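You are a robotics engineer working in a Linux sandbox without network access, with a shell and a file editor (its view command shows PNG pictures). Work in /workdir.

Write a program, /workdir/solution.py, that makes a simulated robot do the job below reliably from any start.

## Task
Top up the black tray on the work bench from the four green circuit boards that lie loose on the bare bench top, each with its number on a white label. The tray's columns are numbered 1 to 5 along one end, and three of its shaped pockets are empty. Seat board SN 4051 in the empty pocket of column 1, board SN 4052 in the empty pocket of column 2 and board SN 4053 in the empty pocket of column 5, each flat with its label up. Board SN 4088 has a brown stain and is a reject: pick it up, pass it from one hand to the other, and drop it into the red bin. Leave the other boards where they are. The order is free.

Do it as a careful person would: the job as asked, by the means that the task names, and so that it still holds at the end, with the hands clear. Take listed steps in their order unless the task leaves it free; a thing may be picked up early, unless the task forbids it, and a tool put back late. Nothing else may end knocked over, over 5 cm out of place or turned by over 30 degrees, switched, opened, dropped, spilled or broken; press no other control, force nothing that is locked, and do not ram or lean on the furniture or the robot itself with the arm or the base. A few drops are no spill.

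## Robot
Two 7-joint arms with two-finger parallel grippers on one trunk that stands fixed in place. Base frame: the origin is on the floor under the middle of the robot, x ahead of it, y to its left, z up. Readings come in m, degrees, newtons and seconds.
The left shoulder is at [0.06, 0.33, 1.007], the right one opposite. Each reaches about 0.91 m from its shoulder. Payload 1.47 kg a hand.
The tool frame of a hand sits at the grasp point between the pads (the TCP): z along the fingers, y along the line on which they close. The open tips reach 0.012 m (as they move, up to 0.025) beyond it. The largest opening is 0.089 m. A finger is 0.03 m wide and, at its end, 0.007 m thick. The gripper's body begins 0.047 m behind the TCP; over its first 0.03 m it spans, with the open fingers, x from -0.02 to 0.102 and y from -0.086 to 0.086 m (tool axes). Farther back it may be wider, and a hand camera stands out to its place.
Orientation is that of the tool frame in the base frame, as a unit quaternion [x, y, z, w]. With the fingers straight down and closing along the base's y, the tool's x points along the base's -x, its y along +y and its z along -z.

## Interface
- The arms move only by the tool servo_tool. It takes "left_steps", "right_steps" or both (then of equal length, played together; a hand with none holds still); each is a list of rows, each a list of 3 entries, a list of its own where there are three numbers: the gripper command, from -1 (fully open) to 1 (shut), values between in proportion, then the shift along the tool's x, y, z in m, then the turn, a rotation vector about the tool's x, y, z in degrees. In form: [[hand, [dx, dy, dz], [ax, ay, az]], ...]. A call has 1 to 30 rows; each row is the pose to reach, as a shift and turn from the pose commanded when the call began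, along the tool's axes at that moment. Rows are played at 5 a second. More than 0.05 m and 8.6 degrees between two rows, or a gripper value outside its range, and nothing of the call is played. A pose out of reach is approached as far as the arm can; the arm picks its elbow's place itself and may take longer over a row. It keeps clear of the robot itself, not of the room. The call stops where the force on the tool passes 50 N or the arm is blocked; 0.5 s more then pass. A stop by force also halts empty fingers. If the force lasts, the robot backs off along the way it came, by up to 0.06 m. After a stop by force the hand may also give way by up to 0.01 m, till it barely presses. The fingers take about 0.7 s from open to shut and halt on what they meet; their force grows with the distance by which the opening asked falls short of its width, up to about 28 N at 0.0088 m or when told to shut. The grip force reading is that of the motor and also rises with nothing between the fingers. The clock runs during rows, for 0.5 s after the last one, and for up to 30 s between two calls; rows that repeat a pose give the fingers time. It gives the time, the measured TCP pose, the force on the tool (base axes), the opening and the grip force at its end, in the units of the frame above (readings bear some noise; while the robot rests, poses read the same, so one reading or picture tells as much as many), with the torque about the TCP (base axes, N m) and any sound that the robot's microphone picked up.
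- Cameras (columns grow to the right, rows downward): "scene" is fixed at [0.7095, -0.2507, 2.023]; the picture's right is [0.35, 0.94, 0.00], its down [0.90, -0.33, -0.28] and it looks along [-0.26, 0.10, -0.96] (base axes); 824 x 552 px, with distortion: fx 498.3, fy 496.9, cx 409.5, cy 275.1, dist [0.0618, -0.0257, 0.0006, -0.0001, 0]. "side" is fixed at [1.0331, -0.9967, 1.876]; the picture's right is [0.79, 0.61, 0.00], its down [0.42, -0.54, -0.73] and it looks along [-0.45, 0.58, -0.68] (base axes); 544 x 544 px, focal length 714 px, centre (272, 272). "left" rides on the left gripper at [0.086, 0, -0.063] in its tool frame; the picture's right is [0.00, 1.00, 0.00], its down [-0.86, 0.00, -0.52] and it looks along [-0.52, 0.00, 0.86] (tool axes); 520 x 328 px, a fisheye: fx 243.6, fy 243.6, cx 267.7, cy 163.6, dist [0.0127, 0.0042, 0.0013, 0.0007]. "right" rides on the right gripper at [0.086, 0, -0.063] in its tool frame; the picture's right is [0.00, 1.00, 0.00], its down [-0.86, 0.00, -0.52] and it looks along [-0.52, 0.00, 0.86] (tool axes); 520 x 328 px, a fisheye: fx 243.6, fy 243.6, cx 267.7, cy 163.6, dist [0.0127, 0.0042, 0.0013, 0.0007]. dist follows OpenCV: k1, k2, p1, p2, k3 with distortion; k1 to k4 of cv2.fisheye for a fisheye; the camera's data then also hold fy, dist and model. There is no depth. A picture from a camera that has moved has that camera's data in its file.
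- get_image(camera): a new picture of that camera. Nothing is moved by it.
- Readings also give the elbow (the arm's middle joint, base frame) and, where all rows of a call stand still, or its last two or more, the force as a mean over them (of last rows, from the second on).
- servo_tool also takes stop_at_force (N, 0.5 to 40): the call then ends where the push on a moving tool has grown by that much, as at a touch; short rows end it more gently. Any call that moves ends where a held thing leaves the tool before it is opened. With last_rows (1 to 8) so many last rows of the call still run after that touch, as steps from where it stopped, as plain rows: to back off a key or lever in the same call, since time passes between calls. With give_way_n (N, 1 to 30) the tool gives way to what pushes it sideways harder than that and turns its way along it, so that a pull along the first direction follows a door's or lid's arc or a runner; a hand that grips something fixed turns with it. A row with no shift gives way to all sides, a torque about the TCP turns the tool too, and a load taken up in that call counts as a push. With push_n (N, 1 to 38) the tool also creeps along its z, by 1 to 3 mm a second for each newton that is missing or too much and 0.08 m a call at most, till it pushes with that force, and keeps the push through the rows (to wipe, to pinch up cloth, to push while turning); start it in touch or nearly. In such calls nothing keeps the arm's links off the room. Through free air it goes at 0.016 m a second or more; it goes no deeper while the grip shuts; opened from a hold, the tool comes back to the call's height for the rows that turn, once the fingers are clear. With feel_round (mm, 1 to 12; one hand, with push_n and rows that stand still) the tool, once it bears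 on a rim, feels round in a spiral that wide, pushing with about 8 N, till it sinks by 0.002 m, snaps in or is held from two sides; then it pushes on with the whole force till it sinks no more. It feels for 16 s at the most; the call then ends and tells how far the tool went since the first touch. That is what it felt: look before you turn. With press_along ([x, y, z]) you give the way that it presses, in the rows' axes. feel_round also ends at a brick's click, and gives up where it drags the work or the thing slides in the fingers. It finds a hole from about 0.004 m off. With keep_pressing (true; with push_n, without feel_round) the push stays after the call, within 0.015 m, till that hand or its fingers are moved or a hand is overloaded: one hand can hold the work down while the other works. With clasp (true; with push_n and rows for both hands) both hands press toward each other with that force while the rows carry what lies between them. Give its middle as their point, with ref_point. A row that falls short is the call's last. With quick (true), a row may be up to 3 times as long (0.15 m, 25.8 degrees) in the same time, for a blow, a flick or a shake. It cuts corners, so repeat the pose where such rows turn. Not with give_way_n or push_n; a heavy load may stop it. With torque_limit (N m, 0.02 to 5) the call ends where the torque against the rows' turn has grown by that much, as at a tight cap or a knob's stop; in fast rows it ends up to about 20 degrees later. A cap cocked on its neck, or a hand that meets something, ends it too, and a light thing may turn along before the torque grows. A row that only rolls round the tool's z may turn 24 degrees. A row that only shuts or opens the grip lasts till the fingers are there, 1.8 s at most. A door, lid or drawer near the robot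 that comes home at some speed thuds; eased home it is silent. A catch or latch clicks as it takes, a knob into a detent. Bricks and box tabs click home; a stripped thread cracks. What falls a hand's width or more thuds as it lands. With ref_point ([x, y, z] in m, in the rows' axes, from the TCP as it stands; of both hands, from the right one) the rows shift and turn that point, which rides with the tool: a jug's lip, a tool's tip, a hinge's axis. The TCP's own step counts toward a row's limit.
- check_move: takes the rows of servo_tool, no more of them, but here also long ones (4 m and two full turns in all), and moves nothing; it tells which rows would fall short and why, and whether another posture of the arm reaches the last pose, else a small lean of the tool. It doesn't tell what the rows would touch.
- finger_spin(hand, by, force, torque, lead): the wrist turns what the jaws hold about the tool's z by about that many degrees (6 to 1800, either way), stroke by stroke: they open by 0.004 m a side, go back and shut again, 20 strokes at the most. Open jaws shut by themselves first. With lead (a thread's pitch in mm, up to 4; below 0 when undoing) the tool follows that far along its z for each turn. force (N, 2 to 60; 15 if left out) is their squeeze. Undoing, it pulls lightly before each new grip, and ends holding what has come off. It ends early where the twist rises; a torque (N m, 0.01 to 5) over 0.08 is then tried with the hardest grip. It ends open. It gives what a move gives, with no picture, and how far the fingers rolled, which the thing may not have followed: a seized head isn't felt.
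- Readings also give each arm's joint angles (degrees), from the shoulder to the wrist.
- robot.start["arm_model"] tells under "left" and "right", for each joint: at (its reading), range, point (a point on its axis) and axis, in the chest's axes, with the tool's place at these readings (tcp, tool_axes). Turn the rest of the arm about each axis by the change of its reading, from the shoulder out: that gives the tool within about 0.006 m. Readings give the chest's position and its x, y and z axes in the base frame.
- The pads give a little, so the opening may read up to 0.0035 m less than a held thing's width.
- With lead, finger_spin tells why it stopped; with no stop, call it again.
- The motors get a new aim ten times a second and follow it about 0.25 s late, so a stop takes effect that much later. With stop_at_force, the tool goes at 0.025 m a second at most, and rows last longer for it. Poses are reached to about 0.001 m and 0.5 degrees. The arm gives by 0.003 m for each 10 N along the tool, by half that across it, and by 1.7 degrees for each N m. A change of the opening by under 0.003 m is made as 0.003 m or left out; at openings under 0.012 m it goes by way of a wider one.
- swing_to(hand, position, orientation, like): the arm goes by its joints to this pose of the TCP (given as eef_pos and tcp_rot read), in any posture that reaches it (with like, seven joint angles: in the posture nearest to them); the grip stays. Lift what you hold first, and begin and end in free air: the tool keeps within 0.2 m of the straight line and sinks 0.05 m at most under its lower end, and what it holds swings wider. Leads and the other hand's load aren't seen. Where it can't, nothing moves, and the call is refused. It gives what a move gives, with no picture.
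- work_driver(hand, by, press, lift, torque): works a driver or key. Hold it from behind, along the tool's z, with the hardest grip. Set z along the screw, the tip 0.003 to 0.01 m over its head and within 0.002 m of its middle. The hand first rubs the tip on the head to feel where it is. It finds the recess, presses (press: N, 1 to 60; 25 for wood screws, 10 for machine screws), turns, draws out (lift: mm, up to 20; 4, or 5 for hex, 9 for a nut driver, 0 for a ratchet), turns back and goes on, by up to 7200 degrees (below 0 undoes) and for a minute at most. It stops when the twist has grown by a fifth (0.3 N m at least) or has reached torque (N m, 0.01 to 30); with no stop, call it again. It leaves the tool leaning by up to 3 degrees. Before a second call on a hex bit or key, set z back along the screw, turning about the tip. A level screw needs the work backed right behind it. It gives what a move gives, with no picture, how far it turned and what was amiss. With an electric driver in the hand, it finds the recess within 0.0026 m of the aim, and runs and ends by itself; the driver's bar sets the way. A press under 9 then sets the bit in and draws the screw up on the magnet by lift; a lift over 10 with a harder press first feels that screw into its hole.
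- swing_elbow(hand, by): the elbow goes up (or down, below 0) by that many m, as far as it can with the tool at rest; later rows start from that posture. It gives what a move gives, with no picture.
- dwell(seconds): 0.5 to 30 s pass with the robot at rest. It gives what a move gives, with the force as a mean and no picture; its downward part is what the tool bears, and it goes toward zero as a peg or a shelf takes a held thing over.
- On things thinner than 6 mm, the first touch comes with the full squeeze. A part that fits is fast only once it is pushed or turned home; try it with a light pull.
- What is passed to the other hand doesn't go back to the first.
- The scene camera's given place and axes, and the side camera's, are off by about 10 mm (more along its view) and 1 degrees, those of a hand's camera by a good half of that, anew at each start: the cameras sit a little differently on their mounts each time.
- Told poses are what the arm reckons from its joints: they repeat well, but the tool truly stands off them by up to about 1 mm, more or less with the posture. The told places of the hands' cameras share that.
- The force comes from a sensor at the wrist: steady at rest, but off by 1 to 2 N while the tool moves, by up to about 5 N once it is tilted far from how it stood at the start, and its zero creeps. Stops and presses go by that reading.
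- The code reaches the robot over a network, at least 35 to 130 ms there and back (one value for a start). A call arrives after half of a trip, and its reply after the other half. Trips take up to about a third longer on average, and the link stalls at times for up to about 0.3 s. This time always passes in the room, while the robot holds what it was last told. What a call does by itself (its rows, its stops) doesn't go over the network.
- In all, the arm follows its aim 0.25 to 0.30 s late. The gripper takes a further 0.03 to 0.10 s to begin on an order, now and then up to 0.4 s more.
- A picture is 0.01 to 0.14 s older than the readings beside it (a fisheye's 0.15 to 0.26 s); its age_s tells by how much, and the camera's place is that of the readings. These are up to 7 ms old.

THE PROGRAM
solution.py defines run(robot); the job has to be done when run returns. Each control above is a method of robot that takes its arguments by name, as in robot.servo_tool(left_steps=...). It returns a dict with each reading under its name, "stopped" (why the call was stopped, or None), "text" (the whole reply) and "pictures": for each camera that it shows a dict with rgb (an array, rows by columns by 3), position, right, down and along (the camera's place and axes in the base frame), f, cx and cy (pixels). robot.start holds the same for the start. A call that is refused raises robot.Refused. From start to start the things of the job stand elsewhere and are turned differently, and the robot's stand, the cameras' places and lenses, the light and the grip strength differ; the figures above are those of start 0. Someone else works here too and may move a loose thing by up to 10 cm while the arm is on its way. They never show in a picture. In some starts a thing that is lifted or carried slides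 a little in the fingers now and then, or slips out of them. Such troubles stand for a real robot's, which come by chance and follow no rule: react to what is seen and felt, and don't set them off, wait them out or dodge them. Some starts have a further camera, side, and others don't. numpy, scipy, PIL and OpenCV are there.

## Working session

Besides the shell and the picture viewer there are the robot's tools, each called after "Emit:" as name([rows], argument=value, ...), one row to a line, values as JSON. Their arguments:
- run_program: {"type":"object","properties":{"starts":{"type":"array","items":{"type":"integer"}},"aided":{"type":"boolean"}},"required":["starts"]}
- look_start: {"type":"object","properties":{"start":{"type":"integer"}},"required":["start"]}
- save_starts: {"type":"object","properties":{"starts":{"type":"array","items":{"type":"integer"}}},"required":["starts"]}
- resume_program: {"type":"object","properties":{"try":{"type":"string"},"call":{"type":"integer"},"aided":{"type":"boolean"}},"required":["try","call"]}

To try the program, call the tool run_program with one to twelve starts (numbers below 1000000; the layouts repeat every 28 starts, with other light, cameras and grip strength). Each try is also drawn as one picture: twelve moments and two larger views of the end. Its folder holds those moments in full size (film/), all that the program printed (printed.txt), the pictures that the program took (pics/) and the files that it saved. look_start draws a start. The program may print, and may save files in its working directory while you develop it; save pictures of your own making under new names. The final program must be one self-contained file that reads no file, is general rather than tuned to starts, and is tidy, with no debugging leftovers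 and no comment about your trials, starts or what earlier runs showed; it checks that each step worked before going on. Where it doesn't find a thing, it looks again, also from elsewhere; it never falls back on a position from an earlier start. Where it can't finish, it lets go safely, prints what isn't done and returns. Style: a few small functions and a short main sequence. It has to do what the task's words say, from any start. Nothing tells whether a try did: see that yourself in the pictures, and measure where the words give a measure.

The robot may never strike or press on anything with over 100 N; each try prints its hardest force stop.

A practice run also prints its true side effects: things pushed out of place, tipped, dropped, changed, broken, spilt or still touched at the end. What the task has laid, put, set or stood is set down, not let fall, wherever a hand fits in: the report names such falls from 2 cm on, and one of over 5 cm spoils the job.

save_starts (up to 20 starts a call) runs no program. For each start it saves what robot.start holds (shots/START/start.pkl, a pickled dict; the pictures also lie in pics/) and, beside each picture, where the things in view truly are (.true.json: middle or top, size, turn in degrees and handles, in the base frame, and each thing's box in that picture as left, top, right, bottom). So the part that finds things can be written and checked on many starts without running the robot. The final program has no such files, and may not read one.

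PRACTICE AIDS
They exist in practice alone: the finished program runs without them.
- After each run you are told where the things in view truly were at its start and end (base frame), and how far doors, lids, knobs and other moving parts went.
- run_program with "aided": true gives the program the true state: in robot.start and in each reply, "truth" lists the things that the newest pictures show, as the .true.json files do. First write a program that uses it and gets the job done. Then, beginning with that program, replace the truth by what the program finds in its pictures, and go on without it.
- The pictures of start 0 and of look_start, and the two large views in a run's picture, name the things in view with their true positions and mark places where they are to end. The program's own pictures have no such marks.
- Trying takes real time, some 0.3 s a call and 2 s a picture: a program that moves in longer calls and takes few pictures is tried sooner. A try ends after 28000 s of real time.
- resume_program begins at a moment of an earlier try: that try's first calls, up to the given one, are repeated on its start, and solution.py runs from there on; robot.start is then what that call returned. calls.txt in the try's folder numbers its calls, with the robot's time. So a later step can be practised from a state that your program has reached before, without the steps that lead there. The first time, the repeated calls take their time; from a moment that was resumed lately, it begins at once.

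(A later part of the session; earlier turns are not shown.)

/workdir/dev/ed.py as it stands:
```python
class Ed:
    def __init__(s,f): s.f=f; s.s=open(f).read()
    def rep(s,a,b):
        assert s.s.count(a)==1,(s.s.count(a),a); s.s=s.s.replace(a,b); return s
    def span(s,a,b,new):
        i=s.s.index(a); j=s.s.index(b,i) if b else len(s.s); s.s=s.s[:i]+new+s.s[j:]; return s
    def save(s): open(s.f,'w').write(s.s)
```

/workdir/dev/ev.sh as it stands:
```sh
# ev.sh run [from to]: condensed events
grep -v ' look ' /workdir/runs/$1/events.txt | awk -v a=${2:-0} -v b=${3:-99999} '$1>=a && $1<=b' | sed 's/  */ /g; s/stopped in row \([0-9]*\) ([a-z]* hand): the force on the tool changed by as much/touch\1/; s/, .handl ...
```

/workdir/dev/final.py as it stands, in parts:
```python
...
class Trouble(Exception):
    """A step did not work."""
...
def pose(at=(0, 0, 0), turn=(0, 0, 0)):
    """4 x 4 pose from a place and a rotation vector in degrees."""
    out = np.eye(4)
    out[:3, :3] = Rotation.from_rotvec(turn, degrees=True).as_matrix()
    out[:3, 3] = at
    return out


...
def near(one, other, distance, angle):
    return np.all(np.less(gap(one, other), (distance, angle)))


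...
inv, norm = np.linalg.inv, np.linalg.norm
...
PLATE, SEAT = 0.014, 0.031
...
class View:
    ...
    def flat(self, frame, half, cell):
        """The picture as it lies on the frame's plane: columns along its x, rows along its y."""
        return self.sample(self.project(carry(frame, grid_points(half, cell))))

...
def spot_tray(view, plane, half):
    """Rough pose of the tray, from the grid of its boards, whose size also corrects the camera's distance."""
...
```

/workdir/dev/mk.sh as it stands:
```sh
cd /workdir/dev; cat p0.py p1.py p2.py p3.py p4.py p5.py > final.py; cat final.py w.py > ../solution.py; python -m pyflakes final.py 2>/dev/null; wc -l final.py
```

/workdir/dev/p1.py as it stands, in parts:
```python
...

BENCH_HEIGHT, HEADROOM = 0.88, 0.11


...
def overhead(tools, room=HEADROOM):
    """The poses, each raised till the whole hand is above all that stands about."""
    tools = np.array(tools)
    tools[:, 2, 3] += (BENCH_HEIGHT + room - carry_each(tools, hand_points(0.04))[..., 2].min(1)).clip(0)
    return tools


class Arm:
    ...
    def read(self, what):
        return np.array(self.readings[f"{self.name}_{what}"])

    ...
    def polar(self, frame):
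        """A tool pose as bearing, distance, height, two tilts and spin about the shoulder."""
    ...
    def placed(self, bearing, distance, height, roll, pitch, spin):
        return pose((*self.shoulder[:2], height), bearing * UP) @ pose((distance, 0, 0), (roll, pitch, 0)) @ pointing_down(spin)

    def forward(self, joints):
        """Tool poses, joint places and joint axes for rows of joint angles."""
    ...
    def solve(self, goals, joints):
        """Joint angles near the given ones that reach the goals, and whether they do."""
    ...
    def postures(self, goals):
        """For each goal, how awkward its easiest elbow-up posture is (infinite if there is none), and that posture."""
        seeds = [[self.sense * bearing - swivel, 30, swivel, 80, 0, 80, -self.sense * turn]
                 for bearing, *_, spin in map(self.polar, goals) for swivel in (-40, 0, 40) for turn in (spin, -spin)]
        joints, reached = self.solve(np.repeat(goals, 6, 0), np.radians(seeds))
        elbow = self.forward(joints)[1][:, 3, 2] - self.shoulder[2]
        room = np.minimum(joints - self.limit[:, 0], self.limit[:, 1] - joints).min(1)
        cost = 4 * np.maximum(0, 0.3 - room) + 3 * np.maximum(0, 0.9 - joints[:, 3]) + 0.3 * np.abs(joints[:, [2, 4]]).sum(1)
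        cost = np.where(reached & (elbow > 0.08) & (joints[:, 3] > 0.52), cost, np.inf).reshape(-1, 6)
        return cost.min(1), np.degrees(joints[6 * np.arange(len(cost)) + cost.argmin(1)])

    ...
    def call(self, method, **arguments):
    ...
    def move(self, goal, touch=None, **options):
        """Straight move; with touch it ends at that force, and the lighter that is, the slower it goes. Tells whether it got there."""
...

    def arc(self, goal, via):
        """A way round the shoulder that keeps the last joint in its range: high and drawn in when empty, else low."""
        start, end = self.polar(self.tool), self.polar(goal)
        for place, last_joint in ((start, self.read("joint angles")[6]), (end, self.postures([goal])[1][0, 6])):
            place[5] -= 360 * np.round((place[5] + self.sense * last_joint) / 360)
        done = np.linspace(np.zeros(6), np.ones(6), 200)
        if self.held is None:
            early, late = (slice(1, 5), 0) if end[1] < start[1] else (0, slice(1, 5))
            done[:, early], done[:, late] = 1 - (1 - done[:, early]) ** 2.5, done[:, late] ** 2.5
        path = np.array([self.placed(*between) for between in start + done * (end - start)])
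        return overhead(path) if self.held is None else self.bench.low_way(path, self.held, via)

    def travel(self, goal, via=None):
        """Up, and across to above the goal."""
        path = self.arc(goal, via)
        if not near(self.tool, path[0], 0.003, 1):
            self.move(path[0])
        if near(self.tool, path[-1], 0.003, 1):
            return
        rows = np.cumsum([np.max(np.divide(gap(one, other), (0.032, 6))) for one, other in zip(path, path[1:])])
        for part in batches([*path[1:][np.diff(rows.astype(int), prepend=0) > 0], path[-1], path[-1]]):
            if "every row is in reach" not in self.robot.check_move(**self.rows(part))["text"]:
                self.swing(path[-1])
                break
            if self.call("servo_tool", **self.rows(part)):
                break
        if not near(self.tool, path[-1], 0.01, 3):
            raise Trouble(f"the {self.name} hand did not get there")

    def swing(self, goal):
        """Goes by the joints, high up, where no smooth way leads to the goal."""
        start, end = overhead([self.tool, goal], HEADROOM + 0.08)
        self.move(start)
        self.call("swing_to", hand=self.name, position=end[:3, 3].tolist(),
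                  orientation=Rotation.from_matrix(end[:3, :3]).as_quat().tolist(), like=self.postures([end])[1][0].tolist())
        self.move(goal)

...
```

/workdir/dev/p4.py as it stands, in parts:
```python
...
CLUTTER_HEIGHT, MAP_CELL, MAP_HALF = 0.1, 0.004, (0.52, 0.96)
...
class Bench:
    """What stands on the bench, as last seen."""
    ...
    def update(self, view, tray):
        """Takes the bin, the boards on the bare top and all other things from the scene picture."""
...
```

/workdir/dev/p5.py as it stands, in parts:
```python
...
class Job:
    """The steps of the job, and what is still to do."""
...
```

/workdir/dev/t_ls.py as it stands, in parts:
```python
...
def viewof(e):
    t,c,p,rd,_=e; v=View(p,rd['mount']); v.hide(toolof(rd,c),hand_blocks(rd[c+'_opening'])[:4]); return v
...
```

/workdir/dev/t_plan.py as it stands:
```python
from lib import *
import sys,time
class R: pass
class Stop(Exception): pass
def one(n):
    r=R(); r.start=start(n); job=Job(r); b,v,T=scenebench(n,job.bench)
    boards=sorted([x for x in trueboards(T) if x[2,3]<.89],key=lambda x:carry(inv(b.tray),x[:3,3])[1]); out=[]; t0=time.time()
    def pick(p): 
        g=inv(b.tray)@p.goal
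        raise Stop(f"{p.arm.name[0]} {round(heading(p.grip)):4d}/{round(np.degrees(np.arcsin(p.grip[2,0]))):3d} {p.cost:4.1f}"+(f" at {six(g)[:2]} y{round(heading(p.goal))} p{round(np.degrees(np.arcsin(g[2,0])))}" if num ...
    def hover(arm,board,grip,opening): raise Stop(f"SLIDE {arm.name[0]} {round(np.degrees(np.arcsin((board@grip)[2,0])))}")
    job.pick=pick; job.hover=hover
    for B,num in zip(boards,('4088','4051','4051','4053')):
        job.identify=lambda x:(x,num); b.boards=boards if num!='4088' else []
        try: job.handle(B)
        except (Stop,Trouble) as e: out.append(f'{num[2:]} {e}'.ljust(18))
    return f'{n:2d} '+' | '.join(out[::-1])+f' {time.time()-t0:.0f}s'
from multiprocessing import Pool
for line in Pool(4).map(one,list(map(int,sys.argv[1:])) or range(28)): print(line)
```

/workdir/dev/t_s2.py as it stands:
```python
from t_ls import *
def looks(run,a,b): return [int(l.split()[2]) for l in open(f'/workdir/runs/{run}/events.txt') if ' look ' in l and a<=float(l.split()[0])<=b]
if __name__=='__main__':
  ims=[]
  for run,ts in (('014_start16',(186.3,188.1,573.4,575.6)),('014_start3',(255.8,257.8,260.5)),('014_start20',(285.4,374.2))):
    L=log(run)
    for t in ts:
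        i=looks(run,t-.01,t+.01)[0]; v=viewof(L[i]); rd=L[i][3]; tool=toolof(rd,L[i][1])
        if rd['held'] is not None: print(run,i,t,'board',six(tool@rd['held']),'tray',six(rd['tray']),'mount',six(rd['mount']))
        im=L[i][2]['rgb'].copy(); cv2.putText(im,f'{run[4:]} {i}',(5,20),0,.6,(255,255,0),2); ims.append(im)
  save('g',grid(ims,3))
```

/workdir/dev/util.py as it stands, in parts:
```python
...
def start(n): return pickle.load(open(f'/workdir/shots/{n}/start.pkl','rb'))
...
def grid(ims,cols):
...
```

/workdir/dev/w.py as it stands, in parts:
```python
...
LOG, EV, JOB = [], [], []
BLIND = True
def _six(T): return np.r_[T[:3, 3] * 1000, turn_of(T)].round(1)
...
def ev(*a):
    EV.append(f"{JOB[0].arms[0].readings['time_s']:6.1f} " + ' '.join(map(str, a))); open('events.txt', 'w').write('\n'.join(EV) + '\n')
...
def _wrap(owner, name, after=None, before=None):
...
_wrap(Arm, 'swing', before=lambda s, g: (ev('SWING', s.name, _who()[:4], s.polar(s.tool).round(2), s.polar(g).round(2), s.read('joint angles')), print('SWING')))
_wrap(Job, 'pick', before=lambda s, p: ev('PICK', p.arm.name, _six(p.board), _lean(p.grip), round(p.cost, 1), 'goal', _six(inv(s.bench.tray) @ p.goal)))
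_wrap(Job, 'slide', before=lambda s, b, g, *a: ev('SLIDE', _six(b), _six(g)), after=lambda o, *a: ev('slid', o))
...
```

```bash
cd /workdir && sh dev/ev.sh 019_start169 0 700 | cut -c1-230 | grep -v 'align\|hold change\|opening\|tray is not in' | head -42
```

```text
 59.6 survey tray [ 686.1 -60.2 910.4 0.2 -0.9 -179.4] bin [ 443.1 -360.2 879.4 0. 0. 92. ] boards [[603, 344, -125], [575, 217, 114], [394, 557, -101], [747, -464, 174],
 77.8 loose [575. 218. 909.] [585.2 226.2 881. 0.2 -0.1 112.8]
 88.8 read [0. 0.95 0.93 2.59]
 88.8 IDENT 4051 [584.9 224.7 880.1 0.7 -0.9 112.5]
 88.8 SLIDE [584.9 224.7 880.1 0.7 -0.9 112.5] [539.9 224.7 879.4 0. 0. 112.5]
 107.4 STOP left ['slide', 'make_room'] stopped in row 10 (left hand): the force on the tool changed by as muc [ 0.4 -0.4 0.9] [0.5792 0.2277 0.9088] []
 111.2 slid True
 117.4 loose [540. 225. 909.] [543. 224.8 882.2 -2.1 -2.4 112.5]
 129.9 read [0. 1.14 1.19 2.76]
 129.9 IDENT 4051 [541. 223.5 880. 1.1 -0.7 112.4]
 129.9 PICK left [541. 223.5 880. 1.1 -0.7 112.4] 0/0 1.1 goal [ 56. -147. 8. -0. -0. 0.]
 172.7 SWING left ['travel', 'reach', 'look_at', 'seat'] [ -21.17 0.65 0.96 -3.16 9.48 -159.06] [-22.93 0.59 1.02 0.19 10. -1.07] [ 13.5 62.1 30.7 23.9 -23.1 106.1 -153.9
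 226.2 survey tray [ 686.1 -45.3 911. 0.5 -1. -179.9] bin [ 443.1 -351.3 880. 0. 0. 96. ] boards [[601, 347, -119], [394, 557, -101], [749, -465, 174], [1122, -632, -119]
 245.2 loose [630. 89. 910.] [633.2 104.7 915. -0.7 3. 179.3]
 268.7 read [0. 0.54 0.53 2.18]
 268.7 IDENT 4051 [ 630.3 103.2 911. 0.2 -1.9 -180. ]
 268.7 DONE 4051
 275.0 loose [674. 243. 910.] [ 615.2 353.7 881.2 1.1 -0.9 -123.8]
 300.1 read [0.95 0. 0.77 2.4 ]
 300.1 IDENT 4052 [ 615.3 356. 880.7 -0. -2.5 -123.9]
 300.1 PICK left [ 615.3 356. 880.7 -0. -2.5 -123.9] -90/-10 1.4 goal [ 56. -73.5 8. 0. 0. -0. ]
 312.4 STOP left ['reach', 'hover', 'pick'] stopped in row 13 (left hand): the force on the tool changed by as muc [-0.3 -0.6 0.9] [0.6269 0.39 0.9737] []
 312.4 TROUBLE something is in the left hand's way ['reach', 'hover', 'pick']
 356.8 survey tray [ 686.2 -44.8 911.8 0.9 -0.5 -179.8] bin [ 440.2 -347.8 880.8 0. 0. 96. ] boards [[603, 344, -125], [395, 560, -101], [747, -461, 174], [1114, -625, -1
 375.1 loose [676. 237. 911.] [ 616.2 357.2 883.2 0.4 0.8 -124.3]
 387.5 STOP left ['reach', 'look_at', 'identify'] stopped in row 13 (left hand): the force on the tool changed by as muc [-0.9 -0.1 1.1] [0.6141 0.3968 0.9701] []
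 387.5 TROUBLE something is in the left hand's way ['reach', 'look_at', 'identify']
 422.1 survey tray [687.2 -44.2 912.3 -0.8 -0.8 179.2] bin [ 432.2 -338.2 881.3 0. 0. 92. ] boards [[614, 352, -120], [407, 577, -102], [735, -455, 173], [1090, -622, -12
 429.5 loose [682. 244. 911.] [ 615.8 358. 881.6 0.8 2.1 -124.5]
 441.2 read [1. 0. 0.82 2.49]
 441.2 IDENT 4052 [ 615. 356. 880.6 -0.1 -1.9 -124. ]
 441.2 PICK left [ 615. 356. 880.6 -0.1 -1.9 -124. ] -90/-10 1.4 goal [ 56. -73.5 8. 0. 0. -0. ]
 454.9 STOP left ['reach', 'hover', 'pick'] stopped in row 13 (left hand): the force on the tool changed by as muc [ 0. -0.7 0.9] [0.6266 0.3899 0.974 ] []
 454.9 TROUBLE something is in the left hand's way ['reach', 'hover', 'pick']
 500.2 survey tray [ 685.6 -45. 911. 0.5 -0.7 -179.8] bin [ 439.6 -348. 880. 0. 0. 96. ] boards [[603, 344, -125], [395, 559, -101], [744, -464, 174], [1113, -616, -113],
 518.7 loose [673. 243. 910.] None
 535.1 loose [ 744. -465. 910.] [ 739.6 -467.1 880.6 1. 1.6 176. ]
 548.5 read [1.06 0.8 0. 2.26]
 548.5 IDENT 4053 [ 738.3 -466.1 880.1 -0. 0.7 175.9]
 548.5 PICK right [ 738.3 -466.1 880.1 -0. 0.7 175.9] 180/20 2.8 goal [168. 147. 8. -0. -0. -0.]
 586.1 read [0.18 0. 0.01 1.01]
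 586.1 SEATED 4053 [-0.5 -0.2 -0.1 -1.1 -1.6 0.8]
```

```bash
cd /workdir/dev && cat > t_x.py <<'E'
from t_s2 import *
ims=[]
for run,t0 in (('019_start169',270),('019_start188',420)):
    L=log(run); b=Bench()
    i=[i for i in looks(run,t0,t0+120) if L[i][0]=='overview'][0]; v=viewof(L[i]); rough=spot_tray(v,pose((.55,0,.88+SEAT)),(.6,.95)); tray=L[i+2][3]['tray']; v.camera=tray@inv(rough)@v.camera; b.update(v,tray)
    c,s=v.flat(b.ground,MAP_HALF,MAP_CELL/2); im=u8(c*200*s[...,None]); c=cv2.resize(b.clutter,im.shape[1::-1]); im[c<0]=im[c<0]*.6+np.array([100,0,0])
    ims.append(np.rot90(im)[::-1].copy())
save('g',grid(ims,1),.8)
E
python t_x.py
```

```text
(no output)
```

View /workdir/dev/v/g.png

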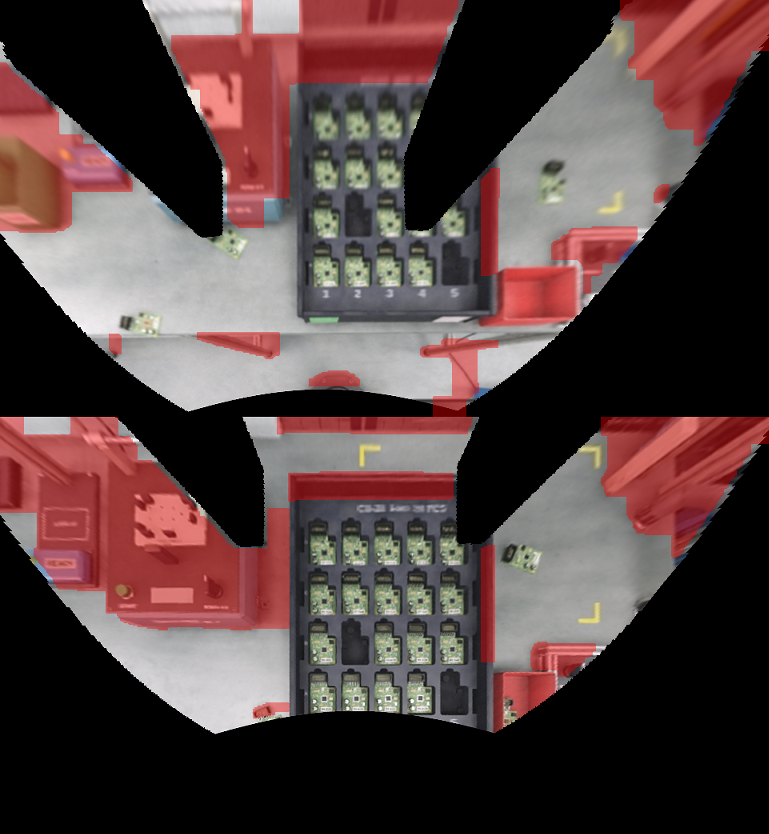

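```bash
cd /workdir && awk '$1>=160 && $1<=200' runs/019_start169/events.txt | cut -c1-250; awk '$2>=165 && $2<=200' runs/019_start169/calls.txt | tr '\n' ';'; grep -c SWING runs/01[3-8]*/events.txt | grep -v ':0'
```

```text
 161.9 look 13 left ['check_hold', 'align', 'seat'] gauged 0.98
 161.9 hold change [-2.9  0.  -6.6  2.2  9.9 -0.1] share 0.76
 161.9 align [-0.9  1.5 41.4  2.2 10.3  0.9]
 164.3 look 14 left ['check_hold', 'align', 'seat'] gauged 0.98
 164.3 hold change [ 0.1 -0.   0.3 -0.6 -0.  -0. ] share 0.75
 164.3 align [ 1.2 -0.1 25.  -0.6  1.3 -0. ]
 172.7 SWING left ['travel', 'reach', 'look_at', 'seat'] [ -21.17    0.65    0.96   -3.16    9.48 -159.06] [-22.93   0.59   1.02   0.19  10.    -1.07] [  13.5   62.1   30.7   23.9  -23.1  106.1 -153.9]
 189.2 look 15 scene
 189.2 TROUBLE the tray is not in view ['spot_tray', 'overview', 'survey', 'step']
 189.2 look 16 scene
 189.2 TROUBLE the tray is not in view ['spot_tray', 'overview', 'survey', 'step']
80 166.8 s servo_tool;81 168.1 s servo_tool;82 168.9 s servo_tool;83 171.9 s servo_tool;84 172.7 s servo_tool;85 172.8 s check_move;86 173.8 s servo_tool;87 174.8 s servo_tool;88 174.9 s check_move;89 175.9 s servo_tool;90 176.0 s check_move;91 177.1 s servo_tool;92 177.2 s check_move;93 178.2 s servo_tool;94 178.3 s check_move;95 183.8 s servo_tool;96 184.0 s check_move;97 189.2 s servo_tool;98 189.3 s get_image;99 190.2 s get_image;100 192.0 s servo_tool;101 192.1 s check_move;102 197.3 s servo_tool;103 197.4 s check_move;runs/014_start9/events.txt:1
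runs/015_start100/events.txt:1
```

```bash
cd /workdir && for r in 014_start9 015_start100; do grep -B3 -A3 SWING runs/$r/events.txt | sed 's/  */ /g' | cut -c1-220; echo; done
```

```text
 108.2 hold change [ 0.4 -0. 0.7 0.7 0.1 0.2] share 0.76
 110.8 look 11 right ['seat', 'handle', 'step'] gauged 0.93
 110.8 DONE 4052
 113.9 SWING right ['travel', 'reach', 'look_at', 'step'] [ 23.56 0.64 0.98 5.88 9.46 156.44] [-12.64 0.69 1.02 6.57 -29.27 12.64] [ 14. 59.9 32.7 24.9 -21.4 107.6 -151.2]
 121.0 look 12 right ['look_at', 'step', 'attempt'] gauged 1.0
 121.0 loose [ 816. -481. 911.] [ 814.6 -480.5 881.6 1.6 -0.4 32.9]
 131.9 look 13 right ['look_at', 'identify', 'handle'] gauged 1.0

 517.6 opening right 0.0348 [0.5 0.1 0.1]
 518.9 look 48 right ['check_hold', 'pick', 'handle'] gauged 0.99
 518.9 hold change [-0.7 0.1 2.1 2.1 0.8 -0.3] share 0.74
 520.5 SWING right ['travel', 'convey', 'seat', 'handle'] [-26.46 0.7 0.99 7.59 -3.72 60.03] [ 6.24 0.48 0.98 1.97 -9.62 -5.77] [-27.4 62.4 -11.8 18. 18.5 96.7 -63.5]
 523.4 TROUBLE the board slipped out of the right hand ['swing', 'travel', 'convey', 'seat']
 523.4 STOP right ['swing', 'travel', 'convey'] stopped (right hand): the held thing left the tool; the commanded pose [0.5 4.5 4.4] [ 0.6728 -0.4526 1.0957] []
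 532.6 look 49 scene
```

```bash
cd /workdir/dev && cat > e1.py <<'E'
from ed import Ed
e=Ed('p1.py')
e.rep('''3 * np.maximum(0, 0.9 - joints[:, 3]) +''','''20 * np.maximum(0, 1 - joints[:, 3]) ** 2 +''')
e.rep('''(joints[:, 3] > 0.52)''','''(joints[:, 3] > LEAST_BEND)''')
e.rep('''BENCH_HEIGHT, HEADROOM = 0.88, 0.11
''','''BENCH_HEIGHT, HEADROOM, LEAST_BEND = 0.88, 0.11, 0.58
''')
e.rep('''    def arc(self, goal, via):
''','''    def arc(self, goal, via, lean):
''')
e.rep('''        done = np.linspace(''','''        start[4] -= lean
        done = np.linspace(''')
e.span('''    def travel(self, goal, via=None):''','''        rows = np.cumsum''','''    def confirm(self, goal):
        if not near(self.tool, goal, 0.01, 3):
            raise Trouble(f"the {self.name} hand did not get there")

    def travel(self, goal, via=None):
        """Up, leaning outward if the arm would else be too short, and across to above the goal."""
        for lean in (0, 8, 16, 24):
            path = self.arc(goal, via, lean)
            if self.solve(path[:1], np.radians([self.read("joint angles")]))[0][0, 3] > LEAST_BEND - 0.05:
                break
        if not near(self.tool, path[0], 0.003, 1):
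            self.move(path[0])
            self.confirm(path[0])
        if near(self.tool, path[-1], 0.003, 1):
            return
''')
e.rep('''        if not near(self.tool, path[-1], 0.01, 3):
            raise Trouble(f"the {self.name} hand did not get there")

    def swing''','''        self.confirm(path[-1])

    def swing''')
e.rep('''        self.move(start)
        self.call("swing_to"''','''        self.move(start)
        self.confirm(overhead([self.tool])[0])
        self.call("swing_to"''')
e.save()
e=Ed('w.py')
e.rep("BLIND = True","BLIND = False")
e.rep("_wrap(Job, 'pick'","_wrap(Arm, 'arc', before=lambda s, g, v, l: l and ev('LEAN', s.name, l, s.polar(s.tool).round(2)))\n_wrap(Job, 'pick'")
e.save()
E
python e1.py; sh mk.sh
cat > t_x.py <<'E'
from lib import *
class R: pass
for n,side,P,q in ((1,0,[-21.17,0.65,0.96,-3.16,9.48,-159.06],[13.5,62.1,30.7,23.9,-23.1,106.1,-153.9]),(9,1,[23.56,0.64,0.98,5.88,9.46,156.44],[14.,59.9,32.7,24.9,-21.4,107.6,-151.2]),(16,1,[-26.46,0.7,0.99,7.59,-3.72,60.03],[-27.4,62.4,-11.8,18.,18.5,96.7,-63.5])):
    r=R(); r.start=start(n); job=Job(r); a=job.arms[side]; T=a.forward(np.radians([q]))[0][0]; print(a.polar(T))
    for lean in (0,8,16,24):
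        p=a.polar(T); p[4]-=lean; g=overhead([a.placed(*p)]); j,ok=a.solve(g,np.radians([q])); print(lean,g[0,2,3].round(3),ok,j[0,3].round(2))
E
python t_x.py; export OMP_NUM_THREADS=1 OPENBLAS_NUM_THREADS=1; python t_plan.py | cut -c1-150
```

```text
1163 final.py
[ -21.1637    0.6486    0.9586   -3.0782    9.502  -159.0737]
0 1.017 [False] 0.6
8 1.016 [ True] 0.82
16 1.018 [ True] 1.18
24 1.021 [ True] 1.43
[ 23.5249   0.6406   0.9802   5.8931   9.5433 156.4872]
0 1.017 [False] 0.53
8 1.017 [ True] 0.91
16 1.019 [ True] 1.24
24 1.022 [ True] 1.47
[-26.4534   0.6995   0.9918   7.5589  -3.7692  59.9893]
0 1.016 [False] 0.4
8 1.02 [False] 0.09
16 1.023 [False] 0.09
24 1.026 [False] 0.09
 0 53 r  -90/ 20  2.4 | 51 l   90/ 10  1.4 | 51 l    0/-10  0.7 | 88 l    0/  0  1.5 at [150.  80.] y-70 p45 6s
 1 53 r  180/ 20  2.8 | 51 SLIDE l -15     | 51 SLIDE l 30      | 88 l    0/  0  1.6 at [150. -80.] y-130 p45 17s
 2 53 r  -90/ 20  2.8 | 51 l    0/  0  1.9 | 51 l  -90/  0  1.5 | 88 l    0/  0  1.4 at [150.   0.] y-50 p45 5s
 3 53 r   90/  0  1.1 | 51 SLIDE l 0       | 51 l   90/  0  1.1 | 88 l    0/  0  1.5 at [150. -80.] y-130 p45 13s
 4 53 r  180/ 10  2.5 | 51 l    0/-10  1.4 | 51 l  180/ 20  3.2 | 88 l    0/  0  1.6 at [150.  80.] y-70 p45 3s
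 5 53 r  -90/  0  1.1 | 51 SLIDE r 15      | 51 l    0/-10  1.9 | 88 l    0/  0  1.0 at [150.   0.] y-50 p45 14s
 6 53 r  180/ 40  5.4 | 51 r   90/-10  1.4 | 51 l  180/ 10  2.7 | 88 l   90/ 10  2.4 at [150.  80.] y-70 p45 9s
 7 53 r  -90/ 20  2.0 | 51 l   90/  0  1.1 | 51 l    0/-30  3.5 | 88 l    0/  0  1.6 at [150. -80.] y-130 p45 6s
 8 53 SLIDE r 30      | 51 l   90/ 10  1.4 | 51 l    0/-20  1.5 | 88 l    0/  0  1.6 at [150.  80.] y-70 p45 15s
 9 53 r  -90/ 30  3.4 | 51 l    0/-10  1.2 | 51 l    0/-10  0.6 | 88 l    0/  0  1.7 at [150.  80.] y-70 p45 7s
10 53 r    0/ 30  3.2 | 51 l   90/-10  2.3 | 51 l   90/  0  1.4 | 88 l    0/  0  1.5 at [150. -80.] y-130 p45 6s
11 53 r    0/ 10  4.2 | 51 l    0/-20  1.4 | 51 l   90/ 20  2.8 | 88 l  -90/  0  3.8 at [150.  80.] y-70 p45 6s
12 53 r  -90/ 10  1.4 | 51 l    0/-10  0.7 | 51 l    0/-10  0.8 | 88 l    0/  0  1.5 at [150.  80.] y-70 p45 5s
13 53 r    0/ 10  0.8 | 51 l   90/  0  1.0 | 51 l  180/ 20  3.2 | 88 l    0/  0  1.1 at [150. -80.] y-130 p45 6s
14 53 r    0/ 10  2.0 | 51 l    0/  0  0.9 | 51 l   90/ 20  2.0 | 88 l    0/  0  1.3 at [150. -80.] y-130 p45 6s
15 53 r    0/-20  2.5 | 51 r  -90/  0  1.0 | 51 l    0/-20  1.3 | 88 l    0/  0  1.4 at [150.  80.] y-70 p45 10s
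16 53 r   90/ 10  5.7 | 51 l   90/ 10  1.4 | 51 l    0/-10  0.7 | 88 l    0/  0  1.5 at [150.  80.] y-70 p45 6s
17 53 r   90/  0  1.1 | 51 SLIDE l -15     | 51 l    0/-20  1.5 | 88 l    0/  0  1.5 at [150. -80.] y-130 p45 10s
18 53 r   90/ 10  1.4 | 51 l    0/-20  3.7 | 51 l    0/-20  1.4 | 88 l    0/  0  1.6 at [150.  80.] y-70 p45 7s
19 53 r    0/ 20  3.8 | 51 r    0/  0  1.0 | 51 r   90/-10  1.9 | 88 l    0/  0  5.1 at [150.  80.] y-70 p45 7s
20 53 l   90/ 40  4.8 | 51 SLIDE l 30      | 51 l   90/-10  2.0 | 88 l  -90/-10  7.6 at [150.  80.] y-130 p45 11s
21 53 r    0/ 20  1.9 | 51 l    0/-10  1.2 | 51 l  -90/ 20  3.5 | 88 l    0/  0  1.3 at [150. -80.] y-130 p45 5s
22 53 r   90/ 30  3.0 | 51 l    0/-10  0.7 | 51 l    0/-10  0.7 | 88 l    0/  0  1.5 at [150.  80.] y-70 p45 8s
23 53 r   90/ 20  2.0 | 51 l   90/ 20  2.5 | 51 SLIDE l -15     | 88 l    0/  0  1.5 at [150. -80.] y-130 p45 8s
24 53 r  -90/ 10  1.4 | 51 l   90/  0  1.1 | 51 l   90/  0  1.1 | 88 l    0/  0  1.5 at [150. -80.] y-130 p45 3s
25 53 r  -90/-10  1.7 | 51 l   90/ 10  1.5 | 51 l   90/  0  1.1 | 88 l   90/ 10  2.1 at [150. -80.] y-150 p45 2s
26 53 r  -90/ 30  3.2 | 51 l    0/  0  1.1 | 51 l   90/  0  2.8 | 88 l    0/  0  1.4 at [150.   0.] y-50 p45 4s
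27 53 r  180/ 40  4.8 | 51 SLIDE l 0       | 51 l    0/-20  2.4 | 88 l    0/  0  1.5 at [150.  80.] y-70 p45 7s
```

```bash
cd /workdir/dev && cat > e1.py <<'E'
from ed import Ed
e=Ed('p1.py')
e.rep('''        for lean in (0, 8, 16, 24):
            path = self.arc(goal, via, lean)
            if self.solve(path[:1], np.radians([self.read("joint angles")]))[0][0, 3] > LEAST_BEND - 0.05:
                break
''','''        for lean in (0, 8, 16, 24):
            path = self.arc(goal, via, lean)
            if near(self.tool, path[0], 0.003, 1) or np.isfinite(self.postures(path[:1])[0][0]):
                break
        else:
            path = self.arc(goal, via, 0)
''')
e.rep('''(joints[:, 3] > LEAST_BEND)''','''(joints[:, 3] > 0.58)''')
e.rep('''BENCH_HEIGHT, HEADROOM, LEAST_BEND = 0.88, 0.11, 0.58
''','''BENCH_HEIGHT, HEADROOM = 0.88, 0.11
''')
e.save()
E
python e1.py; sh mk.sh; sed -i 's/j,ok=a.solve(g,np.radians(\[q\])); print(lean,g\[0,2,3\].round(3),ok,j\[0,3\].round(2))/print(lean,a.postures(g)[0])/' t_x.py; python t_x.py
```

```text
1165 final.py
[ -21.1637    0.6486    0.9586   -3.0782    9.502  -159.0737]
0 [inf]
8 [0.9989]
16 [0.3155]
24 [0.3385]
[ 23.5249   0.6406   0.9802   5.8931   9.5433 156.4872]
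0 [inf]
8 [0.4361]
16 [0.2686]
24 [0.3006]
[-26.4534   0.6995   0.9918   7.5589  -3.7692  59.9893]
0 [inf]
8 [0.0615]
16 [0.0558]
24 [0.0694]
```

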